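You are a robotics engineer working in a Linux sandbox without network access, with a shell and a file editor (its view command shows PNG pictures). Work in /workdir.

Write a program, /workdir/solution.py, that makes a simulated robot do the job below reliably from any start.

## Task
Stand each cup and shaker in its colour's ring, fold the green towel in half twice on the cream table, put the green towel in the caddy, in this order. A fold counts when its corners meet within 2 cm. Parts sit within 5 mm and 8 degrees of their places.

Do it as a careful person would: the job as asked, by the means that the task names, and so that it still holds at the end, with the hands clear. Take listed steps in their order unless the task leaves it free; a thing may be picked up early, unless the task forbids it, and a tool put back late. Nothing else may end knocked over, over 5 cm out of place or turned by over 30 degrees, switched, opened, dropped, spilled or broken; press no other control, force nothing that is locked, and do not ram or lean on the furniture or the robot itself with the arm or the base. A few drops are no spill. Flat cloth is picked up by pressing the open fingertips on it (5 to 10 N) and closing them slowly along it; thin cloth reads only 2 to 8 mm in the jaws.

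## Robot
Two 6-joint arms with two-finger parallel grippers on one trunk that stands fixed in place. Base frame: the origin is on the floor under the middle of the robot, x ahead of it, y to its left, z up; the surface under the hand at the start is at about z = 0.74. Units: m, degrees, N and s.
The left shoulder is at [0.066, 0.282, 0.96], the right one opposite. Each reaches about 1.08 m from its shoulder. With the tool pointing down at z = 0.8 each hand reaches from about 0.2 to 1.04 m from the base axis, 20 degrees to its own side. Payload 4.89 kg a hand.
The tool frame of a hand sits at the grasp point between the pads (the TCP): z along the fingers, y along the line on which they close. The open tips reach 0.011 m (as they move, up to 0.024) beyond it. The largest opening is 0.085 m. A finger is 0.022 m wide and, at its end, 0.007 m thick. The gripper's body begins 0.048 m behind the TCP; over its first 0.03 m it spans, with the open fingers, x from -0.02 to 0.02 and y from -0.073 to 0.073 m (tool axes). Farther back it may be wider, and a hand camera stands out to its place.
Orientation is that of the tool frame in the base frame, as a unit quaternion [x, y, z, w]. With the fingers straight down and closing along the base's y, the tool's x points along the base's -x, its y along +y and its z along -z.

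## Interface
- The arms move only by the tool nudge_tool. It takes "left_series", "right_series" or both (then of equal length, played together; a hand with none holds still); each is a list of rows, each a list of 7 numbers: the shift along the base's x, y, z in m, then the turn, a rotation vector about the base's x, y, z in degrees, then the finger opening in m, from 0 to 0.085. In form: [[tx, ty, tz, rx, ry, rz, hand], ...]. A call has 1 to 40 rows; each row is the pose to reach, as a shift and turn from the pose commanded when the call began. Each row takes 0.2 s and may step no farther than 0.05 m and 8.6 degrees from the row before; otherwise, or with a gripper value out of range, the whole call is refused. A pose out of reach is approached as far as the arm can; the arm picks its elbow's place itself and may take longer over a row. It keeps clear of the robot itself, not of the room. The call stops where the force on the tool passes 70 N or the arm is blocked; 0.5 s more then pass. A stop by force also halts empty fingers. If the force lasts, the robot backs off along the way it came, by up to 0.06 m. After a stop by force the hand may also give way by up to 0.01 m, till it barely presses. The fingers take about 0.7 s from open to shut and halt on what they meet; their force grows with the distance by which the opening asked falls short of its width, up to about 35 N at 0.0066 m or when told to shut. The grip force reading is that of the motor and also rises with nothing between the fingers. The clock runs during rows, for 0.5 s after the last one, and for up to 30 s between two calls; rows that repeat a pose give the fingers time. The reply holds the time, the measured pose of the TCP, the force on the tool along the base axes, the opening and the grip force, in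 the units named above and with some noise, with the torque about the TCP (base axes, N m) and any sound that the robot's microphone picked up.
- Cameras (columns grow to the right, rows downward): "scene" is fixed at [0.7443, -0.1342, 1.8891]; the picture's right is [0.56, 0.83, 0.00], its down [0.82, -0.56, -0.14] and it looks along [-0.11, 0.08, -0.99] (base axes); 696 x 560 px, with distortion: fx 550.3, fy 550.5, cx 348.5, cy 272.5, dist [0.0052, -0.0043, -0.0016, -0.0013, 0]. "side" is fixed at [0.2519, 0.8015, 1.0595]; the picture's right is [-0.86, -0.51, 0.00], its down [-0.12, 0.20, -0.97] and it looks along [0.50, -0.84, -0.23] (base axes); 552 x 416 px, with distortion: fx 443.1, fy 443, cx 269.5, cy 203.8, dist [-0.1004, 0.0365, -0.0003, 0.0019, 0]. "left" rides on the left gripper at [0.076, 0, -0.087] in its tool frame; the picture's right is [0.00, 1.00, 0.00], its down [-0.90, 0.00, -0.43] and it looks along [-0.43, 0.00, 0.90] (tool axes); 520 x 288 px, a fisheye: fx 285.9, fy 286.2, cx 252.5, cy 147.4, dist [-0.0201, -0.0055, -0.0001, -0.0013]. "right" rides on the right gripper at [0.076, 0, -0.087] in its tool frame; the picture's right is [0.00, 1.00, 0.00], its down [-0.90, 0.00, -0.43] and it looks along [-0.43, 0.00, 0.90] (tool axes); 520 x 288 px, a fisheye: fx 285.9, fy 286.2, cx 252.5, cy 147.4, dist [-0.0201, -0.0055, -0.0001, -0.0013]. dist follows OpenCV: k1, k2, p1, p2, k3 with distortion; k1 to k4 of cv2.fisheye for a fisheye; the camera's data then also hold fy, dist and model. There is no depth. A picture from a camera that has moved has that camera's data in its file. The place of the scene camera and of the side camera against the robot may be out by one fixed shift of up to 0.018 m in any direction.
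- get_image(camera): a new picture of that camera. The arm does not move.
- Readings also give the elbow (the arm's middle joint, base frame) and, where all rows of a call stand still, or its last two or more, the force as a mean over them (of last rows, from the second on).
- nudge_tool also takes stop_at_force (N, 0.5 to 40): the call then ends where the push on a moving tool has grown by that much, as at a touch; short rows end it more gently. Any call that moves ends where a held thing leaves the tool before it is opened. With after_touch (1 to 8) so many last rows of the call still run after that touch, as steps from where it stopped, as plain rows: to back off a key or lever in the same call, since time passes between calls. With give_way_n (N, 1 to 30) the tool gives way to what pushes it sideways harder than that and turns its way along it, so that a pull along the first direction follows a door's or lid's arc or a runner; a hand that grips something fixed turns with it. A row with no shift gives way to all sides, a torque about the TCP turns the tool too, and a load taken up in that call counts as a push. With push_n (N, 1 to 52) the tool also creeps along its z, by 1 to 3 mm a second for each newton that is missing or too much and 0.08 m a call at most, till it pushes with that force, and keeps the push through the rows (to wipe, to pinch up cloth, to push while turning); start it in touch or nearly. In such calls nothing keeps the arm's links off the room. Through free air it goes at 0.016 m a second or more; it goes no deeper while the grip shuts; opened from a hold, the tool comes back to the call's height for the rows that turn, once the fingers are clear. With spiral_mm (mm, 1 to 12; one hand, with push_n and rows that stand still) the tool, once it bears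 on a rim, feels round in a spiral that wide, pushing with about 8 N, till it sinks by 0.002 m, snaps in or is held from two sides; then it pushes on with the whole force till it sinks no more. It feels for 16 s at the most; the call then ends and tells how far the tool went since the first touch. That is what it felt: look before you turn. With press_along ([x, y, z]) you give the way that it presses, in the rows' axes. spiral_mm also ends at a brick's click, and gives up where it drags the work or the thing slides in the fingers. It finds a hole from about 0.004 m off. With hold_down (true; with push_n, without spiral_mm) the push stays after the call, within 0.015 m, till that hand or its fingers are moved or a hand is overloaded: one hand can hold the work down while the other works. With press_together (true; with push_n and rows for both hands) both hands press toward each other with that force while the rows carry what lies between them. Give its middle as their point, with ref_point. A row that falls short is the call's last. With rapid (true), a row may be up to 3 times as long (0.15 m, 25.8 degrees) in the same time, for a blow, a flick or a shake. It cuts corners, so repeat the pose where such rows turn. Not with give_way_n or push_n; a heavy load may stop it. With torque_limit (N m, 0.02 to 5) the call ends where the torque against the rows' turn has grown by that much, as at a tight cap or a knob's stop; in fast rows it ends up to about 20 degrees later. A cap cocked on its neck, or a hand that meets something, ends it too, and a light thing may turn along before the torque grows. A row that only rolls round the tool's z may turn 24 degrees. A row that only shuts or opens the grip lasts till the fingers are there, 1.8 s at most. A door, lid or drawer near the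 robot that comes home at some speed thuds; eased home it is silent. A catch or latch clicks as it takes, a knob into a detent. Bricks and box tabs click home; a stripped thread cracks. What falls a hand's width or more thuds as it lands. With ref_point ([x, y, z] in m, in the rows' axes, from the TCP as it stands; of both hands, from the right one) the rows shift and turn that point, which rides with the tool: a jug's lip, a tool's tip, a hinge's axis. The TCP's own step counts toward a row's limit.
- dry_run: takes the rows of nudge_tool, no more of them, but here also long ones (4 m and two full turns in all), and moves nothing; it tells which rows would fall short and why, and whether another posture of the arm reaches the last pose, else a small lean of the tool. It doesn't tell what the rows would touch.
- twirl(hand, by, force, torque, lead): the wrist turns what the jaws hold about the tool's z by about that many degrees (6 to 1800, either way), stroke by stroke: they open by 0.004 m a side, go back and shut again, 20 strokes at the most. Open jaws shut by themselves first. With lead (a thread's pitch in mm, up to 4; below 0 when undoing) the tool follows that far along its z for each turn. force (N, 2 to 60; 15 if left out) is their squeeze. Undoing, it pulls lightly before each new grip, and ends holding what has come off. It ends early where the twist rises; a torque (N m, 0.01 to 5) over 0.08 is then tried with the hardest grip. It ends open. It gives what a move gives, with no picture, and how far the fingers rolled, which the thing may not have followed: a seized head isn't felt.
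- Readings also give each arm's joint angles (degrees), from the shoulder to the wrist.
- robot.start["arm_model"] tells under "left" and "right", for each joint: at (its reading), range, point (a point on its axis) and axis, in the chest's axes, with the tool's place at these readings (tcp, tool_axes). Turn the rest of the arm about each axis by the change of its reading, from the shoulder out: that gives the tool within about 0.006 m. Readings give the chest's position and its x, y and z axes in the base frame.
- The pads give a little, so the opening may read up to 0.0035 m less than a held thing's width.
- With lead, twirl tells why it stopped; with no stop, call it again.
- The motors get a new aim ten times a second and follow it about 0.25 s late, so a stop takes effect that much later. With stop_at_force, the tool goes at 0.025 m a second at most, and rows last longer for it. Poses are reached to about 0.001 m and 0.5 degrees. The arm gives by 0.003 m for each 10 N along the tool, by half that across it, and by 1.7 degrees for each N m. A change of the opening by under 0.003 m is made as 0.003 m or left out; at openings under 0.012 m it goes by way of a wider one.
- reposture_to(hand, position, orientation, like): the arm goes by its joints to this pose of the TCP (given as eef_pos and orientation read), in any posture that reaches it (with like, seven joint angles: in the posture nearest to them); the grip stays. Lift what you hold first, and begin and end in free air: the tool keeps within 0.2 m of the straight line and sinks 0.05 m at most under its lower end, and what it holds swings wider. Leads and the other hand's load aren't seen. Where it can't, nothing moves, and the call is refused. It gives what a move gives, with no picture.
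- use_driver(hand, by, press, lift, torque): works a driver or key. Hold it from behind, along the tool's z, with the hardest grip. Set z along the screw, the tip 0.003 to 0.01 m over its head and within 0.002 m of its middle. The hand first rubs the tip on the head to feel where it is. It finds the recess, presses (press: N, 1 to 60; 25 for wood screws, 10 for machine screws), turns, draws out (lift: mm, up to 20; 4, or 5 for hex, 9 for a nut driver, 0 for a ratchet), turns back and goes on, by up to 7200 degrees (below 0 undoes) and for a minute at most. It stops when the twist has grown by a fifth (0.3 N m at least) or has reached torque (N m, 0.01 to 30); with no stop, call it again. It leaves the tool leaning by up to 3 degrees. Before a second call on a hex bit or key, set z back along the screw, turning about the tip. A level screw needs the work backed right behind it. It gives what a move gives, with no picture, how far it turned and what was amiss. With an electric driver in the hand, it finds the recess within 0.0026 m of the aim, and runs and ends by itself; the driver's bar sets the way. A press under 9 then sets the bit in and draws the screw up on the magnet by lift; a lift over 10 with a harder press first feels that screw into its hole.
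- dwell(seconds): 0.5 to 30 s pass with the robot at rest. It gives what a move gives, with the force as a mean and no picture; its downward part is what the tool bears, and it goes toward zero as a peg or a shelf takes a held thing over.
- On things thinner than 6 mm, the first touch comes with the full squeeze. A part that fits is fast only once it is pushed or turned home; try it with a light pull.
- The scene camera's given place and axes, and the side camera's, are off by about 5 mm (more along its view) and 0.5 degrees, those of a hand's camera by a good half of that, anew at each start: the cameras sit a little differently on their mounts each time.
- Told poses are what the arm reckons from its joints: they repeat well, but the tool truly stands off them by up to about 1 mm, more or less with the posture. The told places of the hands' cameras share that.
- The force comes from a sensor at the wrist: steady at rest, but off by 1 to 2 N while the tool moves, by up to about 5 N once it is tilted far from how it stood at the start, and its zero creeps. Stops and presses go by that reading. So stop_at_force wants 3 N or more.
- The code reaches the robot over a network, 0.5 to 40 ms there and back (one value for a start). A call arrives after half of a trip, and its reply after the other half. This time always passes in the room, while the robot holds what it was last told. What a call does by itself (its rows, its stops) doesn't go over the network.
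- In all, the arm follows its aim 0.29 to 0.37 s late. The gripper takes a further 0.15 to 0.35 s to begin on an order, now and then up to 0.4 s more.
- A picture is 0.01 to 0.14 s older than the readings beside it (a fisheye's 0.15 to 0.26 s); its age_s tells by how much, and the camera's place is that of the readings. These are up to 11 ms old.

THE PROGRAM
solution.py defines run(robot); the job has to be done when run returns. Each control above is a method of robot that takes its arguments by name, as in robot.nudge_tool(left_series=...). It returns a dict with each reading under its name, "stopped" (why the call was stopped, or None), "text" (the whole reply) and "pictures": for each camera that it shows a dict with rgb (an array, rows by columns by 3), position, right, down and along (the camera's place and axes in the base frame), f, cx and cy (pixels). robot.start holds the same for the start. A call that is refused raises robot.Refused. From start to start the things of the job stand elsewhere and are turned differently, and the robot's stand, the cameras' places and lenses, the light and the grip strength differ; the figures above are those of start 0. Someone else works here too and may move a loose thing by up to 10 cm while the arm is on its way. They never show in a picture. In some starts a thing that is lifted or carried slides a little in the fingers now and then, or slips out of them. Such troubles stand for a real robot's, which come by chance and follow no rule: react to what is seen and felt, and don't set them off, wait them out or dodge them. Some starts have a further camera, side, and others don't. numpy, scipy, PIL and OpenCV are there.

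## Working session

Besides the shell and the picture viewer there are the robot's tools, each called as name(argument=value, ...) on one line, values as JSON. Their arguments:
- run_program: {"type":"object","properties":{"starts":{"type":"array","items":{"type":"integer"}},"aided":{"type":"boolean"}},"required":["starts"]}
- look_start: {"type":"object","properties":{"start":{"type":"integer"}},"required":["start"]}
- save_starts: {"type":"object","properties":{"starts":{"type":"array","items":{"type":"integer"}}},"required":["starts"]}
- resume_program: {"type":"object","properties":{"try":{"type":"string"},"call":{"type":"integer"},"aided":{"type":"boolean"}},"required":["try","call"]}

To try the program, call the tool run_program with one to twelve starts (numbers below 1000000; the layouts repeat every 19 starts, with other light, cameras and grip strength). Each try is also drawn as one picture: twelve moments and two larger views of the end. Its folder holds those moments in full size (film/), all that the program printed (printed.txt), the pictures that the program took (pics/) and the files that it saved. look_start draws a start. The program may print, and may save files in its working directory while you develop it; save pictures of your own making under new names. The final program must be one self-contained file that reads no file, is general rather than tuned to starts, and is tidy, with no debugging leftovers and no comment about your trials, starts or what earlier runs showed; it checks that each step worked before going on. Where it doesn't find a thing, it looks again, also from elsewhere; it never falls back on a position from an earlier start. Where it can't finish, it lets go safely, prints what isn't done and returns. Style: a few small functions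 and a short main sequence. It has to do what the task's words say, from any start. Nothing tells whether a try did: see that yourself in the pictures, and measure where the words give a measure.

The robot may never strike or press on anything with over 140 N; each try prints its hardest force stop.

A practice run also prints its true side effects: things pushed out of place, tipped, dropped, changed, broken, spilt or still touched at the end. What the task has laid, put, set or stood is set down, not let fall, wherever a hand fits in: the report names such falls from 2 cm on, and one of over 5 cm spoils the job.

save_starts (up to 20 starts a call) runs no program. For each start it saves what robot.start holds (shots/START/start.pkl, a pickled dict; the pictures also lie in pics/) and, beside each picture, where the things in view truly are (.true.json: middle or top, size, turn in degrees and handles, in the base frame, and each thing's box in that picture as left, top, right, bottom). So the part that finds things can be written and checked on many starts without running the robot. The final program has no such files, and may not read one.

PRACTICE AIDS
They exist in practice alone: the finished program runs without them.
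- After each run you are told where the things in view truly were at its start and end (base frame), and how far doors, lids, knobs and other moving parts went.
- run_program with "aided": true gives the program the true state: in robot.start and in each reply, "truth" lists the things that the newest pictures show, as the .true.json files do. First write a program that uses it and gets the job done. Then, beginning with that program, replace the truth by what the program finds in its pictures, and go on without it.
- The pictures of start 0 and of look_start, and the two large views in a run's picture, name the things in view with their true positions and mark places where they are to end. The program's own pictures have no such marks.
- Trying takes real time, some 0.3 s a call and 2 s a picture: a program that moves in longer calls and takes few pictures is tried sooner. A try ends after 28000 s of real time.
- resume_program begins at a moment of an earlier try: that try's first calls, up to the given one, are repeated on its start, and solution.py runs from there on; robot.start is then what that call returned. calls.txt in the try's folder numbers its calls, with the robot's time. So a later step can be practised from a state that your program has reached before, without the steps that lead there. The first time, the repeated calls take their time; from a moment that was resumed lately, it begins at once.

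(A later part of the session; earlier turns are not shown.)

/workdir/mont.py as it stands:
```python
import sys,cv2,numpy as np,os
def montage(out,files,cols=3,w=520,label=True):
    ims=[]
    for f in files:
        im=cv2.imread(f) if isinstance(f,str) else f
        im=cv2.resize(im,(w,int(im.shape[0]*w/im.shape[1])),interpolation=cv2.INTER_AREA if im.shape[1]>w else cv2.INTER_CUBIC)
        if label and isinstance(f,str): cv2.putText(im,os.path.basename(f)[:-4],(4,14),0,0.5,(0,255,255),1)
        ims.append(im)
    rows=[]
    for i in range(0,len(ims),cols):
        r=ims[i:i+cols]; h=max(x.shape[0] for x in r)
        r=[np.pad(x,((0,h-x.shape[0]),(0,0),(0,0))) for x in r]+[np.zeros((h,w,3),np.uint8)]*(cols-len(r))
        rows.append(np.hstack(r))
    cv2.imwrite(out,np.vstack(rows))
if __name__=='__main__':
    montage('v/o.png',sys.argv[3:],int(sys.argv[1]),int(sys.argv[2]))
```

```bash
cd /workdir && for s in 67 69 70 71 73 75; do echo "== $s"; grep -E '^(VAR|PEEL|NOTE span|STATE|NOTE (hang|laid)|PRINT|AGAIN|TOWEL)' runs/028_start$s/log.txt | cut -c1-200; done
```

```text
== 67
VAR (40, 45) 0.0 [2]
PRINT Trying again: the yellow cup is not where it was
PRINT Trying again: the purple shaker is not where it was
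PRINT Trying again: the purple shaker is not where it was
NOTE span 0.4743 [272, 518, 390, 56] [411, 52, 279, 496]
NOTE span 0.2798 [292, 460, 369, 59] [54, 280, 325, 296]
STATE 0 T area 0.90 [7, 1, 7, 2] [-54, 3, -49, 5] true [374, 370, 331, 336, 496, 503] z [7, 2, 6, 4]
NOTE hang [[-45, -164, -230], [-12, -168, -240], [-10, 168, -239], [-46, 168, -230]]
NOTE laid [[-230, -162, 8], [-235, -166, 0], [-232, 171, 0], [-231, 170, 5]] [20.0, -23.0] [28.0, -28.0]
STATE 1 fold area 1.02 [2, 6, 4, 6] [2, 6, 7, 3] true [10, 5, 332, 337, 333, 337] z [8, 0, 0, 5]
NOTE hang [[-53, 111, -154], [-35, 112, -169], [-29, 118, -171], [4, 116, -167]]
NOTE laid [[-162, 117, 10], [-167, 118, 3], [-167, 121, 0], [-152, 120, 0]] [45.0, 0.0] [45.0, 0.0]
STATE 2 fold area 1.01 [5, 6, 15, 6] [7, 6, -11, 6] true [9, 15, 15, 4, 11, 16] z [10, 3, 0, 0]
STATE 2 check_stowed area 0.96 [8, 12, 0, 7] [5, -20, -20, 20] true [10, 14, 15, 7, 14, 17] z [17, 10, 7, 6]
TOWEL DONE [10, 14, 15, 7, 14, 17] [[2, -4, 7], [-5, -4, 0], [-5, 3, -3], [9, 5, -4]]
PRINT Done.
AGAIN
PEEL 2 calls 10 w 2 before [[-12, 1, 17], [-17, -4, 10], [-21, 0, 7], [-13, 11, 6]] z now [84, 9, 7, 6]
NOTE span 0.4722 [485, 249, 71, 330] [18, 456, 532, 328]
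NOTE span 0.2394 [435, 247, 68, 285] [282, 56, 271, 319]
STATE 0 T area 0.82 [19, 8, 12, 8] [-76, -9, -83, 8] true [325, 343, 314, 317, 484, 432] z [7, 22, 0, 15]
STATE 0 T area 0.87 [14, 14, 5, 4] [-53, 2, -74, 4] true [351, 356, 320, 316, 499, 449] z [5, 24, 5, 13]
STATE 0 T area 0.86 [21, 4, 5, 4] [-73, 2, -68, 7] true [330, 345, 317, 317, 492, 431] z [5, 21, 0, 14]
STATE 0 T area 0.87 [13, 14, 3, 4] [-53, 5, -73, 5] true [352, 355, 322, 315, 498, 451] z [5, 24, 6, 12]
PRINT Trying again: the towel does not come to lie flat
NOTE span 0.4736 [518, 256, 29, 407] [45, 390, 503, 273]
NOTE span 0.2674 [469, 280, 31, 355] [282, 45, 287, 310]
STATE 0 T area 0.85 [16, 1, 15, 2] [-76, 7, -69, 3] true [350, 333, 323, 318, 506, 427] z [3, 16, 0, 14]
STATE 0 T area 0.88 [3, 7, 1, 3] [-55, 3, -73, 5] true [356, 368, 329, 317, 509, 461] z [5, 17, 1, 11]
STATE 0 T area 0.88 [16, 2, 2, 3] [-60, 5, -60, 6] true [355, 374, 330, 319, 507, 468] z [6, 15, 0, 13]
STATE 0 T area 0.88 [3, 7, 2, 3] [-53, 4, -72, 6] true [359, 369, 330, 319, 508, 466] z [4, 17, 1, 11]
PRINT Trying again: the towel does not come to lie flat
== 69
VAR (40, 60) 0.005 [2]
NOTE span 0.4742 [274, 511, 421, 62] [405, 41, 279, 503]
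PRINT Trying again: the towel slipped
NOTE span 0.4735 [268, 515, 424, 39] [406, 54, 260, 511]
NOTE span 0.264 [281, 438, 354, 40] [53, 278, 301, 300]
STATE 0 T area 0.88 [4, 2, 5, 4] [-55, 4, -51, -4] true [371, 370, 333, 336, 497, 502] z [3, 2, 2, 0]
NOTE hang [[-44, -164, -229], [-8, -166, -240], [-9, 166, -241], [-36, 166, -225]]
NOTE laid [[-234, -160, 6], [-232, -165, 0], [-225, 172, 0], [-223, 174, 0]] [11.0, -11.0] [28.0, -28.0]
STATE 1 fold area 1.00 [3, 3, 2, 1] [1, -3, 5, 0] true [7, 3, 335, 337, 332, 339] z [5, 0, 0, 0]
NOTE hang [[-65, 118, -148], [-83, -63, -250], [-70, -73, -259], [-26, 107, -162]]
NOTE laid [[-167, 116, 8], [-258, -70, 5], [-270, -66, 7], [-161, 113, 4]] [60.0, 0.0] [60.0, 0.0]
STATE 2 fold area 1.18 [8, 39, 40, 6] [-34, 71, 8, 60] true [207, 210, 8, 13, 209, 207] z [8, 5, 6, 4]
PRINT Trying again: the towel's corners do not meet
PEEL 2 calls 10 w 2 before [[-24, -1, 8], [40, -198, 5], [29, -203, 6], [-17, 1, 4]] z now [77, 5, 6, 8]
NOTE span 0.4736 [25, 445, 516, 282] [496, 262, 42, 385]
NOTE span 0.3035 [24, 392, 494, 313] [319, 313, 282, 57]
STATE 0 T area 0.89 [8, 6, 7, 5] [-46, 5, -58, 0] true [357, 369, 329, 331, 501, 481] z [0, 2, 5, 10]
NOTE hang [[-29, 171, -229], [-9, 163, -241], [2, -167, -241], [-38, -158, -228]]
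NOTE laid [[-222, 177, 0], [-226, 169, 0], [-234, -164, 0], [-230, -152, 13]] [11.0, -11.0] [28.0, -28.0]
STATE 1 fold area 1.01 [5, 5, 3, 6] [7, -2, 3, 4] true [8, 18, 329, 334, 341, 322] z [0, 0, 0, 13]
NOTE hang [[-15, 119, -163], [-38, 113, -167], [-44, 118, -165], [-58, 115, -130]]
NOTE laid [[-154, 119, 1], [-170, 116, 1], [-177, 119, 1], [-149, 120, 16]] [60.0, -0.0] [60.0, 0.0]
STATE 2 fold area 1.03 [5, 11, 3, 7] [-4, 3, -4, 16] true [16, 32, 16, 8, 23, 26] z [1, 1, 1, 16]
PRINT Trying again: the towel's corners do not meet
PEEL 2 calls 10 w 3 before [[-5, 15, 1], [-15, 2, 1], [-22, -1, 1], [-2, 19, 16]] z now [3, 2, 50, 57]
PEEL 2 calls 10 w 2 before [[129, 20, 2], [145, 47, 0], [248, 111, 188], [241, 96, 190]] z now [1, 0, 188, 190]
NOTE span 0.3703 [348, 331, 43, 36] [202, 263, 392, 376]
PEEL 2 calls 10 w 3 before [[302, 4, 22], [273, -33, 0], [-23, -2, 1], [-1, 6, 11]] z now [20, 0, 63, 67]
NOTE span 0.3908 [335, 318, 34, 20] [200, 263, 414, 392]
PEEL 2 calls 10 w 3 before [[148, -7, 0], [186, -21, 0], [291, -38, 198], [272, -35, 203]] z now [0, 0, 198, 203]
NOTE span 0.3947 [335, 320, 34, 20] [185, 283, 418, 397]
PEEL 2 calls 11 w 2 before [[289, -34, 40], [234, -82, 0], [-25, -4, 3], [35, -18, 3]] z now [39, 0, 65, 49]
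NOTE span 0.4196 [381, 314, 34, 80] [184, 278, 447, 354]
PRINT Trying again: the towel is tangled
PEEL 2 calls 11 w 10 before [[159, 76, 0], [96, -30, 0], [4, 43, 42], [0, 15, 30]] z now [0, 0, 0, 76]
NOTE span 0.4723 [306, 99, 289, 486] [306, 542, 417, 21]
== 70
VAR (0, 45) 0.005 [2]
NOTE span 0.4734 [431, 50, 273, 513] [255, 515, 413, 62]
NOTE span 0.2845 [345, 36, 298, 397] [342, 308, 53, 260]
STATE 0 T area 0.88 [2, 1, 8, 4] [-59, 3, -55, 3] true [374, 372, 334, 332, 500, 500] z [2, 0, 1, 2]
NOTE hang [[13, 167, -246], [1, 166, -247], [-7, -167, -243], [12, -167, -246]]
NOTE laid [[-204, 173, 0], [-213, 173, 0], [-220, -162, 3], [-213, -163, 0]] [-4.0, 2.0] [-0.0, -0.0]
STATE 1 fold area 0.96 [1, 5, 2, 1] [6, -11, 5, -16] true [9, 7, 336, 335, 336, 335] z [0, 0, 3, 0]
PRINT Trying again: the towel's corners do not meet
PEEL 2 calls 16 w 3 before [[-16, 7, 0], [-22, 0, 0], [208, -242, 3], [214, -238, 0]] z now [77, 82, 3, 0]
PEEL 2 calls 15 w 4 before [[363, -45, 52], [363, -50, 56], [101, -42, 0], [77, -27, 0]] z now [52, 56, 0, 0]
NOTE span 0.3762 [26, 26, 302, 310] [400, 401, 224, 203]
NOTE span 0.4736 [329, 289, 518, 529] [341, 379, 219, 197]
PRINT Trying again: the arms were stopped on their way
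NOTE span 0.4727 [409, 36, 284, 481] [272, 501, 386, 80]
NOTE span 0.2744 [60, 276, 318, 285] [297, 447, 349, 82]
STATE 0 T area 0.78 [6, 4, 11, 1] [-56, -12, -78, -57] true [364, 305, 326, 326, 455, 477] z [2, 1, 14, 16]
STATE 0 T area 0.84 [10, 3, 1, 2] [-54, -3, -97, 2] true [346, 375, 329, 330, 478, 498] z [3, 0, 1, 18]
STATE 0 T area 0.87 [14, 0, 9, 4] [-65, -4, -54, 5] true [360, 346, 324, 329, 491, 469] z [3, 2, 1, 17]
STATE 0 T area 0.88 [6, 2, 6, 1] [-60, 3, -55, 2] true [366, 388, 315, 334, 492, 503] z [13, 0, 0, 22]
NOTE hang [[16, 166, -245], [-6, 165, -247], [1, -168, -245], [5, -156, -232]]
NOTE laid [[-208, 169, 1], [-220, 167, 0], [-220, -168, 6], [-210, -167, 2]] [-4.0, 2.0] [0.0, -0.0]
STATE 1 fold area 0.96 [4, 3, 3, 1] [4, -9, 4, -14] true [12, 11, 336, 335, 338, 334] z [1, 0, 6, 2]
NOTE hang [[-32, 100, -173], [-28, 103, -168], [-48, 105, -158], [-44, 91, -162]]
NOTE laid [[-170, 103, 0], [-150, 112, 0], [-167, 109, 9], [-169, 98, 6]] [45.0, 0.0] [45.0, 0.0]
STATE 2 fold area 1.02 [7, 12, 15, 5] [5, 6, 1, 2] true [22, 12, 9, 19, 11, 25] z [0, 0, 9, 7]
STATE 2 check_stowed area 1.00 [20, 4, 1, 2] [8, -7, -12, 16] true [27, 14, 12, 20, 15, 33] z [10, 6, 19, 19]
TOWEL DONE [27, 14, 12, 20, 15, 33] [[-8, -3, -3], [12, 14, -7], [3, 1, 6], [-6, -10, 6]]
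PRINT Done.
AGAIN
PEEL 2 calls 11 w 3 before [[-13, -28, 10], [-21, -3, 6], [-13, -16, 19], [-6, -29, 19]] z now [8, 6, 70, 24]
NOTE span 0.4731 [32, 410, 486, 236] [504, 266, 28, 441]
NOTE span 0.2298 [31, 304, 404, 237] [251, 321, 274, 43]
STATE 0 T area 0.89 [15, 4, 3, 5] [-49, 4, -53, 0] true [370, 358, 314, 332, 501, 471] z [5, 2, 5, 15]
== 71
VAR (0, 60) 0.0 [3]
NOTE span 0.4304 [247, 441, 397, 70] [414, 52, 194, 439]
NOTE span 0.4588 [262, 470, 427, 25] [409, 50, 195, 483]
NOTE span 0.2645 [278, 405, 396, 28] [54, 267, 264, 282]
PRINT Trying again: the towel lies in a heap
NOTE span 0.4729 [521, 285, 42, 396] [54, 383, 511, 280]
NOTE span 0.2693 [292, 298, 286, 60] [66, 325, 457, 293]
STATE 0 T area 0.87 [20, 18, 4, 2] [-51, 8, -57, -10] true [387, 352, 317, 318, 497, 475] z [5, 24, 4, 18]
STATE 0 T area 0.85 [11, 5, 4, 4] [-73, 1, -67, 3] true [355, 355, 310, 328, 501, 451] z [11, 19, 0, 20]
STATE 0 T area 0.89 [1, 3, 15, 18] [-49, 3, -53, 3] true [383, 344, 315, 321, 490, 473] z [5, 21, 10, 18]
STATE 0 T area 0.86 [11, 2, 5, 5] [-67, 0, -68, 6] true [358, 350, 308, 327, 503, 446] z [12, 18, 0, 20]
PRINT Trying again: the towel does not come to lie flat
NOTE span 0.4736 [474, 102, 48, 340] [36, 431, 517, 292]
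NOTE span 0.2799 [295, 259, 291, 45] [38, 386, 485, 287]
STATE 0 T area 0.86 [1, 13, 8, 17] [-55, 3, -80, 1] true [340, 358, 313, 313, 504, 429] z [0, 20, 1, 15]
STATE 0 T area 0.85 [16, 11, 5, 3] [-73, 1, -69, 4] true [329, 356, 311, 324, 482, 450] z [6, 20, 0, 16]
STATE 0 T area 0.88 [6, 17, 2, 4] [-45, 2, -71, 5] true [350, 357, 314, 319, 504, 442] z [1, 21, 1, 15]
STATE 0 T area 0.85 [16, 3, 9, 3] [-78, 5, -65, 3] true [351, 355, 313, 323, 497, 451] z [8, 20, 0, 17]
PRINT Trying again: the towel does not come to lie flat
NOTE span 0.4678 [483, 286, 40, 379] [25, 360, 505, 273]
NOTE span 0.2627 [275, 312, 276, 43] [25, 306, 433, 271]
== 73
VAR (40, 45) 0.005 [3]
NOTE span 0.4743 [253, 506, 391, 63] [435, 38, 283, 513]
NOTE span 0.256 [274, 427, 335, 63] [54, 276, 312, 284]
STATE 0 T area 0.71 [1, 1, 4, 5] [-55, -71, -51, -67] true [372, 362, 227, 202, 412, 437] z [0, 2, 3, 11]
STATE 0 T area 0.62 [11, 12, 1, 22] [-93, -94, -61, -71] true [352, 330, 229, 160, 371, 407] z [5, 0, 0, 50]
STATE 0 T area 0.70 [3, 6, 16, 4] [-51, -72, -54, -67] true [367, 331, 224, 221, 391, 435] z [0, 2, 9, 2]
STATE 0 T area 0.65 [1, 1, 11, 3] [-81, -69, -65, -85] true [365, 324, 199, 169, 389, 390] z [3, 0, 0, 6]
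PRINT Trying again: the towel does not come to lie flat
NOTE span 0.3981 [406, 146, 154, 294] [10, 359, 453, 285]
NOTE span 0.4295 [466, 148, 156, 292] [41, 384, 483, 296]
NOTE span 0.4257 [462, 96, 97, 315] [41, 384, 471, 296]
NOTE span 0.4445 [467, 90, 92, 344] [22, 416, 496, 261]
PRINT Trying again: the towel is tangled
NOTE span 0.4727 [507, 132, 43, 431] [44, 412, 513, 261]
NOTE span 0.2585 [291, 258, 282, 53] [44, 378, 435, 269]
STATE 0 T area 0.62 [19, 11, 2, 5] [-44, -132, -58, -62] true [398, 373, 188, 120, 418, 409] z [15, 9, 2, 0]
STATE 0 T area 0.77 [5, 4, 13, 2] [-52, 17, -58, -91] true [370, 371, 193, 334, 405, 489] z [19, 9, 0, 2]
STATE 0 T area 0.89 [1, 2, 2, 1] [-49, -1, -53, -1] true [373, 373, 325, 334, 498, 498] z [0, 9, 2, 0]
NOTE hang [[-27, -167, -233], [-27, -164, -239], [-13, 169, -241], [-46, 159, -230]]
NOTE laid [[-234, -165, 5], [-236, -163, 5], [-230, 173, 0], [-226, 167, 2]] [18.0, -18.0] [28.0, -28.0]
== 75
VAR (40, 60) 0.005 [3]
PRINT Trying again: the red cup is not where it was
NOTE span 0.4736 [47, 422, 451, 264] [521, 207, 38, 414]
NOTE span 0.2658 [46, 380, 429, 280] [299, 255, 290, 56]
STATE 0 T area 0.63 [7, 7, 2, 3] [-53, -79, -78, -93] true [372, 343, 177, 167, 389, 404] z [0, 8, 2, 0]
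STATE 0 T area 0.69 [5, 4, 1, 1] [-56, -90, -66, -45] true [371, 371, 176, 263, 396, 459] z [3, 2, 0, 1]
STATE 0 T area 0.65 [5, 13, 1, 1] [-49, -54, -83, -106] true [345, 359, 149, 262, 362, 440] z [0, 16, 2, 0]
STATE 0 T area 0.67 [3, 3, 1, 8] [-60, -94, -86, -40] true [368, 367, 160, 253, 387, 449] z [1, 6, 1, 1]
PRINT Trying again: the towel does not come to lie flat
NOTE span 0.4736 [392, 34, 282, 495] [279, 504, 406, 31]
NOTE span 0.2938 [349, 40, 303, 450] [310, 322, 51, 281]
STATE 0 T area 0.87 [5, 1, 2, 1] [-62, -1, -62, 4] true [372, 373, 331, 332, 495, 503] z [3, 0, 0, 2]
NOTE hang [[-3, 165, -240], [-38, 166, -234], [-30, -166, -232], [3, -160, -235]]
NOTE laid [[-227, 172, 0], [-228, 170, 1], [-232, -161, 6], [-218, -149, 0]] [11.0, -11.0] [28.0, -28.0]
STATE 1 fold area 0.99 [1, 9, 3, 5] [1, -2, 5, -4] true [3, 19, 321, 330, 332, 319] z [0, 1, 6, 0]
NOTE hang [[-2, 59, -205], [-27, 106, -164], [-42, 115, -148], [-49, -29, -205]]
NOTE laid [[-216, 39, 2], [-160, 112, 0], [-164, 113, 2], [-215, -30, 0]] [60.0, 0.0] [60.0, 0.0]
STATE 2 fold area 1.19 [79, 1, 15, 6] [16, 8, 3, 85] true [93, 152, 69, 5, 92, 153] z [2, 0, 2, 0]
PRINT Trying again: the towel's corners do not meet
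PEEL 3 calls 10 w 3 before [[-22, -90, 2], [-34, 2, 0], [-37, 0, 2], [29, -137, 0]] z now [2, 0, 72, 1]
NOTE span 0.4736 [518, 290, 40, 396] [50, 381, 506, 264]
NOTE span 0.2904 [490, 301, 40, 361] [293, 57, 324, 318]
STATE 0 T area 0.85 [2, 2, 6, 4] [-79, 3, -66, 1] true [363, 354, 316, 334, 496, 471] z [9, 2, 2, 17]
STATE 0 T area 0.89 [1, 16, 1, 0] [-55, 5, -53, 1] true [367, 353, 319, 332, 504, 465] z [3, 4, 2, 16]
STATE 0 T area 0.86 [2, 1, 8, 3] [-74, 4, -67, 5] true [364, 354, 313, 333, 496, 469] z [13, 0, 0, 17]
STATE 0 T area 0.90 [2, 15, 1, 1] [-53, 4, -51, 4] true [372, 354, 319, 333, 505, 469] z [3, 3, 2, 16]
PRINT Trying again: the towel does not come to lie flat
NOTE span 0.4717 [517, 263, 23, 361] [46, 423, 478, 284]
```

```bash
cd /workdir && cat shots.py; grep -E ' pic ' runs/028_start73/log.txt | grep ' T' | cut -c1-90 | head -40
```

```text
import pickle,sys,cv2,glob,numpy as np
from mont import montage
def load(run):
    out=[]
    try:
        with open(run+'/shots.pkl','rb') as f:
            while True:
                d=pickle.load(f); d['pic']['rgb']=cv2.imdecode(d['pic']['rgb'],1)[:,:,::-1].copy(); out.append(d)
    except (EOFError,FileNotFoundError): pass
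    return out
def bgr(d,extra=''):
    im=d['pic']['rgb'][:,:,::-1].copy()
    cv2.putText(im,f"{extra}#{d['n']} {d['tag']}",(4,22),0,0.7,(0,255,255),2); return im
if __name__=='__main__':
    cols,w=int(sys.argv[1]),int(sys.argv[2]); cond=sys.argv[3]
    ims=[]
    for r in sys.argv[4:]:
        for run in sorted(glob.glob('runs/'+r)):
            for d in load(run):
                if eval(cond,dict(n=d['n'],cam=d['cam'],tag=d['tag'])): ims.append(bgr(d,run.split('start')[1]))
    montage('v/o.png',ims,cols,w); print(len(ims))
#269 pic scene T/find_towel [[0.751, 0.156, 0.741], [0.797, -0.001, 0.744], [0.744, 0.038,
#272 pic left T/find_towel [[0.751, 0.156, 0.741], [0.797, -0.001, 0.744], [0.744, 0.038, 
#273 pic right T/find_towel [[0.751, 0.156, 0.741], [0.797, -0.001, 0.744], [0.744, 0.038,
#287 pic right T/take_diagonal/take_tail [[0.451, 0.43, 0.746], [0.457, 0.058, 0.741], [0.
#299 pic scene T/take_diagonal [[0.498, 0.171, 0.741], [0.477, -0.229, 0.95], [0.515, -0.0
#304 pic scene T/take_short_edge [[0.648, 0.17, 0.753], [0.437, -0.229, 0.779], [0.652, -0
#309 pic right T/take_short_edge [[0.647, 0.173, 0.753], [0.408, -0.214, 0.755], [0.65, -0
#320 pic scene T [[0.512, -0.102, 0.949], [0.421, -0.169, 0.748], [0.654, 0.009, 0.747], [
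#329 pic left T [[0.801, -0.1, 0.741], [0.381, -0.079, 0.741], [0.399, 0.124, 0.741], [0.8
#330 pic right T [[0.801, -0.1, 0.741], [0.381, -0.079, 0.741], [0.399, 0.124, 0.741], [0.
#346 pic left T [[0.392, -0.085, 0.741], [0.764, -0.095, 0.743], [0.757, 0.107, 0.744], [0
#347 pic right T [[0.392, -0.085, 0.741], [0.764, -0.095, 0.743], [0.757, 0.107, 0.744], [
#362 pic left T [[0.765, -0.096, 0.746], [0.413, -0.1, 0.741], [0.428, 0.059, 0.741], [0.7
#363 pic right T [[0.765, -0.096, 0.746], [0.413, -0.1, 0.741], [0.428, 0.059, 0.741], [0.
#379 pic left T [[0.399, -0.065, 0.741], [0.766, -0.075, 0.743], [0.73, 0.143, 0.75], [0.3
#380 pic right T [[0.399, -0.065, 0.741], [0.766, -0.075, 0.743], [0.73, 0.143, 0.75], [0.
#400 pic left T [[0.76, -0.095, 0.744], [0.396, -0.073, 0.741], [0.42, 0.094, 0.741], [0.7
#401 pic right T [[0.76, -0.095, 0.744], [0.396, -0.073, 0.741], [0.42, 0.094, 0.741], [0.
#404 pic scene T/find_towel [[0.76, -0.095, 0.744], [0.396, -0.073, 0.741], [0.42, 0.094, 
#407 pic left T/find_towel [[0.76, -0.095, 0.744], [0.396, -0.073, 0.741], [0.42, 0.094, 0
#408 pic right T/find_towel [[0.76, -0.095, 0.744], [0.396, -0.073, 0.741], [0.42, 0.094, 
#423 pic left T/take_diagonal/take_tail [[0.47, -0.43, 0.961], [0.459, -0.258, 0.741], [0.
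#435 pic scene T/take_diagonal [[0.47, -0.167, 0.963], [0.465, 0.175, 0.839], [0.491, 0.26
#446 pic right T/take_diagonal/take_tail [[0.481, 0.136, 0.745], [0.488, 0.43, 0.842], [0.
#453 pic right T/take_diagonal/take_tail [[0.506, 0.108, 0.741], [0.489, 0.423, 0.837], [0
#460 pic right T/take_diagonal/take_tail [[0.507, 0.11, 0.741], [0.492, 0.416, 0.837], [0.
#471 pic scene T/take_diagonal [[0.464, -0.212, 0.953], [0.464, 0.185, 0.838], [0.493, 0.2
#481 pic left T/take_diagonal/take_tail [[0.464, -0.46, 0.96], [0.45, -0.227, 0.741], [0.4
#488 pic left T/take_diagonal/take_tail [[0.464, -0.46, 0.96], [0.436, -0.187, 0.741], [0.
#500 pic scene T/take_diagonal [[0.464, -0.21, 0.953], [0.474, 0.201, 0.889], [0.495, 0.28
#510 pic right T/take_diagonal/take_tail [[0.463, 0.093, 0.741], [0.489, 0.416, 0.883], [0
#522 pic scene T/take_diagonal [[0.469, -0.205, 0.967], [0.473, 0.225, 0.887], [0.497, 0.3
#532 pic scene T/find_towel [[0.531, 0.002, 0.783], [0.478, 0.18, 0.741], [0.493, 0.287, 0
#535 pic left T/find_towel [[0.531, 0.002, 0.783], [0.478, 0.18, 0.741], [0.493, 0.287, 0.
#536 pic right T/find_towel [[0.531, 0.002, 0.783], [0.478, 0.18, 0.741], [0.493, 0.287, 0
#551 pic right T/take_diagonal/take_tail [[0.529, 0.045, 0.741], [0.489, 0.42, 0.867], [0.
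#558 pic right T/take_diagonal/take_tail [[0.567, 0.048, 0.741], [0.488, 0.417, 0.866], [0
#565 pic right T/take_diagonal/take_tail [[0.577, 0.064, 0.741], [0.488, 0.418, 0.867], [0
#576 pic scene T/take_diagonal [[0.459, -0.23, 0.942], [0.473, 0.201, 0.861], [0.467, 0.31
#581 pic scene T/take_short_edge [[0.419, -0.23, 0.772], [0.5, 0.206, 0.741], [0.428, 0.31
```

```bash
cd /workdir && cat src/core.py src/room.py src/move.py
```

```text
"""Stands the cups and shakers in their rings, folds the towel twice and lays it in the caddy."""
from collections import Counter
from copy import copy
from dataclasses import dataclass, replace

import cv2
import numpy as np
from scipy import ndimage
from scipy.optimize import linear_sum_assignment
from scipy.spatial import cKDTree
from scipy.spatial.transform import Rotation as Rot

HANDS = ("left", "right")
SIDE = {"left": 1.0, "right": -1.0}
OTHER = {"left": "right", "right": "left"}
UP = np.array([0.0, 0.0, 1.0])
TABLE_Z = 0.74
TABLE_HALF = np.array([0.4, 0.6])
FULL_OPEN = 0.085


class Failed(Exception):
    """A step did not work and cannot be repaired."""


class Mishap(Exception):
    """A step did not work and can be begun again."""


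def norm(v):
    return np.linalg.norm(v, axis=-1)


def unit(v):
    v = np.asarray(v, float)
    return v / np.maximum(norm(v), 1e-12)[..., None]


def dot(a, b):
    return (a * b).sum(axis=-1)


def heading(degrees):
    return np.stack([np.cos(np.radians(degrees)), np.sin(np.radians(degrees))], axis=-1)


def bearing(v):
    return np.degrees(np.arctan2(np.asarray(v)[..., 1], np.asarray(v)[..., 0]))


def wrap(degrees, period=360.0):
    return (degrees + period / 2) % period - period / 2


def across(v):
    return np.stack([-v[..., 1], v[..., 0]], axis=-1)


def turned(xy, degrees):
    xy, (c, s) = np.asarray(xy, float), heading(degrees)
    return c * xy + s * across(xy)


def at_height(xy, z):
    xy = np.asarray(xy, float)[..., :2]
    return np.concatenate([xy, np.broadcast_to(z, xy.shape[:-1])[..., None]], axis=-1)


# ---------------------------------------------------------------- arms
# A pose is [x, y, z, lean_x, lean_y, yaw, opening]: the tool hangs straight down, is turned by
# yaw about the vertical, and then its wrist leans toward (lean_x, lean_y) by that many degrees.

DOWN = Rot.from_quat([0, 1, 0, 0])


def pose(xy, z, yaw=0.0, opening=FULL_OPEN, lean=(0.0, 0.0)):
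    return np.array([xy[0], xy[1], z, lean[0], lean[1], yaw, opening], float)


def leaning(lean):
    return Rot.from_rotvec(at_height(across(lean), 0.0), degrees=True)


def rotation(q):
    return leaning(q[..., 3:5]) * Rot.from_rotvec(q[..., 5:6] * UP, degrees=True) * DOWN


def pose_of(position, turn, opening, near_yaw=0.0):
    back = -turn.apply(UP)
    lean = unit(back[..., :2]) * np.degrees(np.arccos(np.clip(back[..., 2:], -1, 1)))
    yaw = near_yaw + wrap(bearing((leaning(-lean) * turn).apply([-1, 0, 0])) - near_yaw)
    return np.concatenate([position, lean, np.stack(np.broadcast_arrays(yaw, opening), axis=-1)], axis=-1)


def shifted(q, by):
    q = q.copy()
    q[..., :np.shape(by)[-1]] += by
    return q


def raised(q, by):
    return shifted(q, np.multiply.outer(by, UP))


def opened(q, opening):
    q = q.copy()
    q[..., 6] = opening
    return q


def tip_reach(opening):
    """How far the fingertips stand beyond the TCP."""
    return np.sqrt(0.0575 ** 2 - (opening / 2 - 0.0055) ** 2) - 0.033


class Rig:
    """Moves both arms through lists of poses and keeps track of where they were sent."""

    def __init__(self, robot):
        self.robot = robot
        self.reply = robot.start
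        self.at = {h: pose((0, 0), 0, opening=min(robot.start[h + "_width"], FULL_OPEN)) for h in HANDS}
        self.at = {h: self.measured(h) for h in HANDS}

    def measured(self, hand):
        turn = Rot.from_quat(self.reply[hand + "_orientation"])
        return pose_of(self.reply[hand + "_eef_pos"], turn, self.at[hand][6], self.at[hand][5])

    def width(self, hand):
        return self.reply[hand + "_width"]

    def force(self, hand):
        return np.array(self.reply.get(hand + "_mean force", self.reply[hand + "_force"]))

    def move(self, paths, step=0.048, hold=0, **options):
        """Plays {hand: [poses]} together; returns why it ended early, or None."""
        hands = list(paths)
        last, rows = np.array([self.at[h] for h in hands]), []
        for i in range(max(len(path) for path in paths.values())):
            goal = np.array([paths[h][min(i, len(paths[h]) - 1)] for h in hands])
            d = goal - last
            n = max(norm(d[:, :3]).max() / step, np.hypot(norm(d[:, 3:5]), 1.3 * d[:, 5]).max() / 8.3, 1)
            n = int(np.ceil(n - 1e-6))
            rows += [last + d * k / n for k in range(1, n + 1)]
            last = goal
        rows += rows[-1:] * hold
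        while rows:
            swing = [abs(row - rows[0])[:, 3:6].sum(axis=1).max() for row in rows[:40]]
            count = next((i for i, s in enumerate(swing) if s > 160), len(swing))
            stop = self.play(hands, np.array(rows[:count]), options)
            if stop:
                return stop
            rows = rows[count:]
        return None

    def play(self, hands, rows, options):
        series = {}
        for i, h in enumerate(hands):
            turns = (rotation(rows[:, i]) * rotation(self.at[h]).inv()).as_rotvec(degrees=True)
            series[h + "_series"] = np.column_stack(
                [rows[:, i, :3] - self.at[h][:3], turns, np.clip(rows[:, i, 6], 0, FULL_OPEN)]).tolist()
        try:
            self.reply = self.robot.nudge_tool(**series, **options)
        except self.robot.Refused as refusal:
            return f"refused: {refusal}"
        stop = self.reply["stopped"]
        for i, h in enumerate(hands):
            self.at[h] = rows[np.argmin(norm(rows[:, i, :3] - self.reply[h + "_eef_pos"])) if stop else -1, i].copy()
            self.at[h][6] = rows[-1, i, 6]
            real = self.measured(h)
            off = norm(real[:3] - self.at[h][:3])
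            if off > 0.008 or (rotation(real) * rotation(self.at[h]).inv()).magnitude() > 0.07:
                stop = stop or "fell short"
            if stop or (off > 0.0007 and norm(self.force(h)) < 3):
                self.at[h] = real
        return stop

    def go(self, hand, *path, **options):
        return self.move({hand: path}, **options)

    def grip(self, hands, opening):
        self.move({h: [opened(self.at[h], opening)] for h in hands})

    def pictures(self, *cameras):
        self.reply = self.robot.dwell(seconds=0.5)
        return [self.robot.get_image(camera=camera)["pictures"][camera] for camera in cameras]


def hand_spheres(opening):
    """Spheres (x, y, z, radius in the tool frame) that enclose fingers, palm, camera and wrist."""
    half, tip = opening / 2, tip_reach(opening)
    finger = [(x, half + r, tip - back, r) for x in (-0.007, 0.007)
              for back, r in ((0.004, 0.004), (0.016, 0.005), (0.03, 0.007))]
    finger += [(0, half + 0.013, tip - 0.046, 0.015), (0, 0.03 + 0.55 * half, -0.068, 0.021)]
    body = [(0, 0, -0.09, 0.04), (0, 0, -0.14, 0.042), (0, 0, -0.19, 0.046), (0, 0, -0.255, 0.06),
            (0.082, 0, -0.1, 0.027), (0.05, 0, -0.12, 0.025)]
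    return np.array(finger + [(x, -y, z, r) for x, y, z, r in finger] + body)


def shoulder(hand):
    return np.array([0.06, SIDE[hand] * 0.42, 0.96])


def arm_shape(hand, poses):
    """For each pose: the spheres of hand and wrist, their radii, the reach left and the last joint's angle."""
    axes = rotation(poses).as_matrix()
    wrist = poses[:, :3] - 0.242 * axes[:, :, 2]
    out = (wrist - shoulder(hand))[:, :2]
    swing = bearing(out) + SIDE[hand] * np.degrees(np.arcsin(np.minimum(0.134 / norm(out), 1)))
    lateral = at_height(across(heading(swing)), 0.0)
    ahead = unit(np.cross(axes[:, :, 2], lateral))
    knee = wrist - 0.1 * ahead
    forearm = knee + SIDE[hand] * 0.127 * lateral
    local = hand_spheres(poses[0, 6])
    centres = np.concatenate([poses[:, None, :3] + np.einsum("nij,kj->nki", axes, local[:, :3]),
                              np.stack([knee, forearm, forearm + SIDE[hand] * 0.02 * lateral], axis=1)], axis=1)
    roll = np.degrees(np.arccos(np.clip(-dot(axes[:, :, 0], ahead), -1, 1)))
    return (centres, np.append(local[:, 3], [0.06, 0.06, 0.05]), 0.817 - norm(forearm - shoulder(hand)),
            np.maximum(roll, abs(poses[:, 5] - swing)))


IMPOSSIBLE = 10.0


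def risk(hand, poses, table, clouds=()):
    """A cost for each pose: 0 with room to spare all round, IMPOSSIBLE or more where it cannot be taken."""
    centres, radii, reach, roll = arm_shape(hand, poses)
    x, y, z = np.moveaxis(centres - at_height(table, TABLE_Z), -1, 0)
    walls = (np.minimum(TABLE_HALF[0] - x, y + TABLE_HALF[1]) - radii).min(axis=1)
    floor = (z - radii - 0.08 * (y > TABLE_HALF[1])).min(axis=1)
    margins = [(walls - 0.005) / 0.06, floor / 0.004, (reach - 0.004) / 0.035, (0.655 - reach) / 0.025, (168 - roll) / 20]
    for tree, wanted in clouds:
        margins.append((tree.query(centres, distance_upper_bound=0.1)[0] - radii).min(axis=1) / wanted)
    lack = np.clip(1 - np.array(margins), 0, 5)
    return (lack ** 2).sum(axis=0) + IMPOSSIBLE * (lack > 1).any(axis=0)


def facing(hand, xy):
    """The yaw at which the last joint of that arm is in the middle of its range."""
    out = np.asarray(xy)[..., :2] - shoulder(hand)[:2]
    return bearing(out) + SIDE[hand] * np.degrees(np.arcsin(np.minimum(0.134 / norm(out), 1)))


# ---------------------------------------------------------------- what is where

class Room(Rig):
    """The robot with its cameras calibrated, and what is known about the things on the table."""

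    def __init__(self, robot):
        super().__init__(robot)
        pictures = robot.start["pictures"]
        self.table = find_table(pictures["scene"])
        self.white = table_colours(pictures, self.table)
        self.mount = {h: find_mount([pictures[h]], [self.measured(h)]) for h in HANDS}
        self.grid = Grid(self.table, TABLE_HALF + 0.02, 0.005)
        self.board = self.towel = np.zeros(self.grid.xy.shape[:2], bool)
        self.caddy = self.rings = None
        self.loose, self.placed, self.pinches, self.stowed = {}, set(), {}, False

    def look(self, *cameras):
        views = []
        for camera, picture in zip(cameras, self.pictures(*cameras)):
            hands = {h: opened(self.measured(h), min(self.width(h), FULL_OPEN)) for h in HANDS}
            if camera in HANDS:
                picture = mounted(picture, hands[camera], self.mount[camera])
            views.append(View(picture, self.white[camera], hands.values()))
        return views

    def travel(self, hand, goal):
        return self.go(hand, *route(self.at[hand], goal, self.table))

    def park(self, *hands):
        rests = {h: rest_pose(h, self.table) for h in hands}
        paths = {h: route(self.at[h], q, self.table) for h, q in rests.items() if norm(self.at[h][:3] - q[:3]) > 0.01}
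        if paths:
            self.move(paths)

    def overview(self):
        self.park(*HANDS)
        views = self.look("scene")
        self.note_flat_things(views)
        return views

    def note_flat_things(self, views):
        """Keeps track of where the towel and the board lie."""
        seen = sum(self.grid.view(view.picture, view.clear, TABLE_Z) for view in views) > 0.99
        teal = overhead(self.grid, views, lambda view: view.likeness("board") * view.clear, TABLE_Z + 0.008) > 0.45
        self.towel = towel_mask(self.grid, views, TABLE_Z + 0.005)
        self.board = np.where(seen & ~self.towel, ndimage.binary_opening(teal, iterations=3), self.board)

    def seated(self, piece):
        """The piece standing in its ring."""
        return replace(piece, sunk=PLATE_Z - CADDY_FLOOR).resting(self.caddy.world(RINGS[self.rings[piece.name]]), UP, PLATE_Z)

    def note(self, piece):
        self.forget(piece)
        if piece.tilt < 8 and norm((piece.centre - self.seated(piece).centre) * (1, 1, 0.5)) < 0.006:
            self.placed.add(piece.name)
        else:
            self.loose[piece.name] = replace(piece, sunk=0.0)

    def forget(self, piece):
        self.loose.pop(piece.name, None)
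        self.placed.discard(piece.name)

    def missing(self):
        return [piece for piece in PIECES if piece.name not in self.loose and piece.name not in self.placed]

    def others(self, piece=None):
        known = [*self.loose.values(), *(self.seated(p) for p in PIECES if p.name in self.placed)]
        return [other for other in known if piece is None or other.name != piece.name]

    def clouds(self, piece=None):
        """What a hand has to keep clear of while it handles that piece, and by how much."""
        others = [other.cloud() for other in self.others(piece)]
        return [(cKDTree(self.caddy.cloud()), 0.004)] + ([(cKDTree(np.vstack(others)), 0.012)] if others else [])

    def in_caddy(self, xy):
        return (abs(turned(xy - self.caddy.centre, -self.caddy.yaw)) < CADDY_HALF).all(axis=-1)

    def clearance(self, taken=False):
        """For each cell of the grid, how far it lies inside the free part of the table."""
        taken = taken | self.board | self.in_caddy(self.grid.xy) | (abs(self.grid.xy - self.table) > TABLE_HALF).any(axis=-1)
        return (ndimage.distance_transform_edt(~taken) - ndimage.distance_transform_edt(taken)) * self.grid.cell


def look_around(room, spot, distance=0.28, yaws=(-90, 0, 90)):
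    """Views of that spot from several sides, by the nearer hand."""
    hand = "left" if spot[1] > room.table[1] else "right"
    room.park(OTHER[hand])
    views = []
    for yaw in sorted(yaws, key=lambda yaw: yaw * np.sign(room.at[hand][5] + 1e-3), reverse=True):
        q = view_pose(hand, at_height(spot, TABLE_Z + 0.025), distance, yaw, room.table)
        if q is not None and not room.travel(hand, q):
            views += room.look(hand)
    return views


def locate_caddy(room):
    """Finds the caddy in the overview and measures it from near by."""
    for distance in (0.25, 0.3, 0.2):
        rough = find_caddy(room.overview(), Grid(room.table, TABLE_HALF, 0.004), np.arange(-180, 180, 6))
        views = look_around(room, rough.world(RINGS.mean(axis=0)), distance, [0])
        if views:
            room.caddy = find_caddy(views, Grid(rough.centre, 0.3, 0.004), rough.yaw + np.arange(-9, 10, 3))
            room.caddy, agreement = room.caddy.fitted([views[0].without([p.cloud() for p in room.others()])])
            if agreement > 0.6:
                room.rings = room.rings or room.caddy.ring_numbers(views[0])
                return
    raise Failed("the caddy's rings were not found")


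def search_spots(room, hint):
    """Where to look for missing pieces: near the hint, where the overview shows their colours, then everywhere."""
    if hint is not None:
        yield hint
    views = room.overview()
    area = ~room.towel & ~room.in_caddy(room.grid.xy) & (abs(room.grid.xy - room.table) < TABLE_HALF - 0.02).all(axis=-1)
    spots = [spot for p in room.missing() if p.colour in HUES for spot in likely_spots(p.colour, views, room.grid, area, 1)]
    if spots:
        yield from [np.median(spots, axis=0), *spots]
    yield from (room.table + (x, y) for y in (0.42, 0.14, -0.14, -0.42) for x in (-0.22, 0.0, 0.22))


def locate_pieces(room, hint):
    """Looks until it is known where every cup and shaker is."""
    visited = []
    for spot in search_spots(room, hint) if room.missing() else ():
        if any(norm(spot - other) < 0.06 for other in visited):
            continue
        visited.append(spot)
        views = look_around(room, spot)
        low, high = np.maximum(spot - 0.25, room.table - TABLE_HALF), np.minimum(spot + 0.25, room.table + TABLE_HALF)
        for piece in room.missing() if views else ():
            score, found = find_piece(piece, views, Grid((low + high) / 2, (high - low) / 2, 0.005), room.others())
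            if score > 0.25:
                room.note(found)
        if not room.missing():
            return
    if room.missing():
        raise Failed("not found: " + ", ".join(piece.name for piece in room.missing()))


# ---------------------------------------------------------------- getting about

TRAVEL_Z = 0.905


def over(q):
    return raised(q, np.maximum(TRAVEL_Z - q[..., 2], 0))


def route(start, goal, table):
    """Up, away from the walls, across and down."""
    def inside(q):
        xy = np.minimum(np.maximum(q[:2], table + (-1, 0.19 - TABLE_HALF[1])), table + (TABLE_HALF[0] - 0.17, 1))
        return shifted(q, xy - q[:2])
    if abs(goal[5] - start[5]) < 10 and norm(goal[:2] - start[:2]) < 0.05:
        return [goal]
    return [over(start), inside(over(start)), inside(over(goal)), over(goal), goal]


LEANS = np.array([(0, 0)] + [tilt * heading(a) for tilt in range(5, 70, 5) for a in range(0, 360, 15)])


def eased(hand, q, table, clouds=()):
    """The pose with as much more lean as the arm needs to reach it and to keep off the walls."""
    poses = np.tile(q, (len(LEANS), 1))
    poses[:, 3:5] += LEANS
    return poses[np.argmin(risk(hand, poses, table, clouds) + 0.012 * norm(LEANS) + IMPOSSIBLE * (norm(poses[:, 3:5]) > 66))]


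def rest_pose(hand, table):
    return pose((0.42, table[1] + {"left": 0.48, "right": -0.32}[hand]), 1.0)


def view_pose(hand, target, distance, yaw, table):
    """A safe pose from which the hand's camera has the target in the clear part of its picture."""
    leans = [(0, 0)] + [tilt * heading(a) for tilt in (10, 20, 30, 40) for a in range(0, 360, 30)]
    poses = np.array([pose(target, 0, yaw, FULL_OPEN, lean) for lean in leans])
    poses[:, :3] = target + rotation(poses).apply([0.15 * distance - 0.01, 0, -distance])
    poses[:, 5] = facing(hand, target) + np.clip(wrap(yaw - facing(hand, target)), -145, 145)
    cost = risk(hand, poses, table) + 0.01 * norm(poses[:, 3:5])
    return poses[np.argmin(cost)] if cost.min() < IMPOSSIBLE else None
```

```bash
cd /workdir && python3 shots.py 4 500 "tag.startswith('T') and 269<=n<=364" '028_start73'
```

```text
14
```

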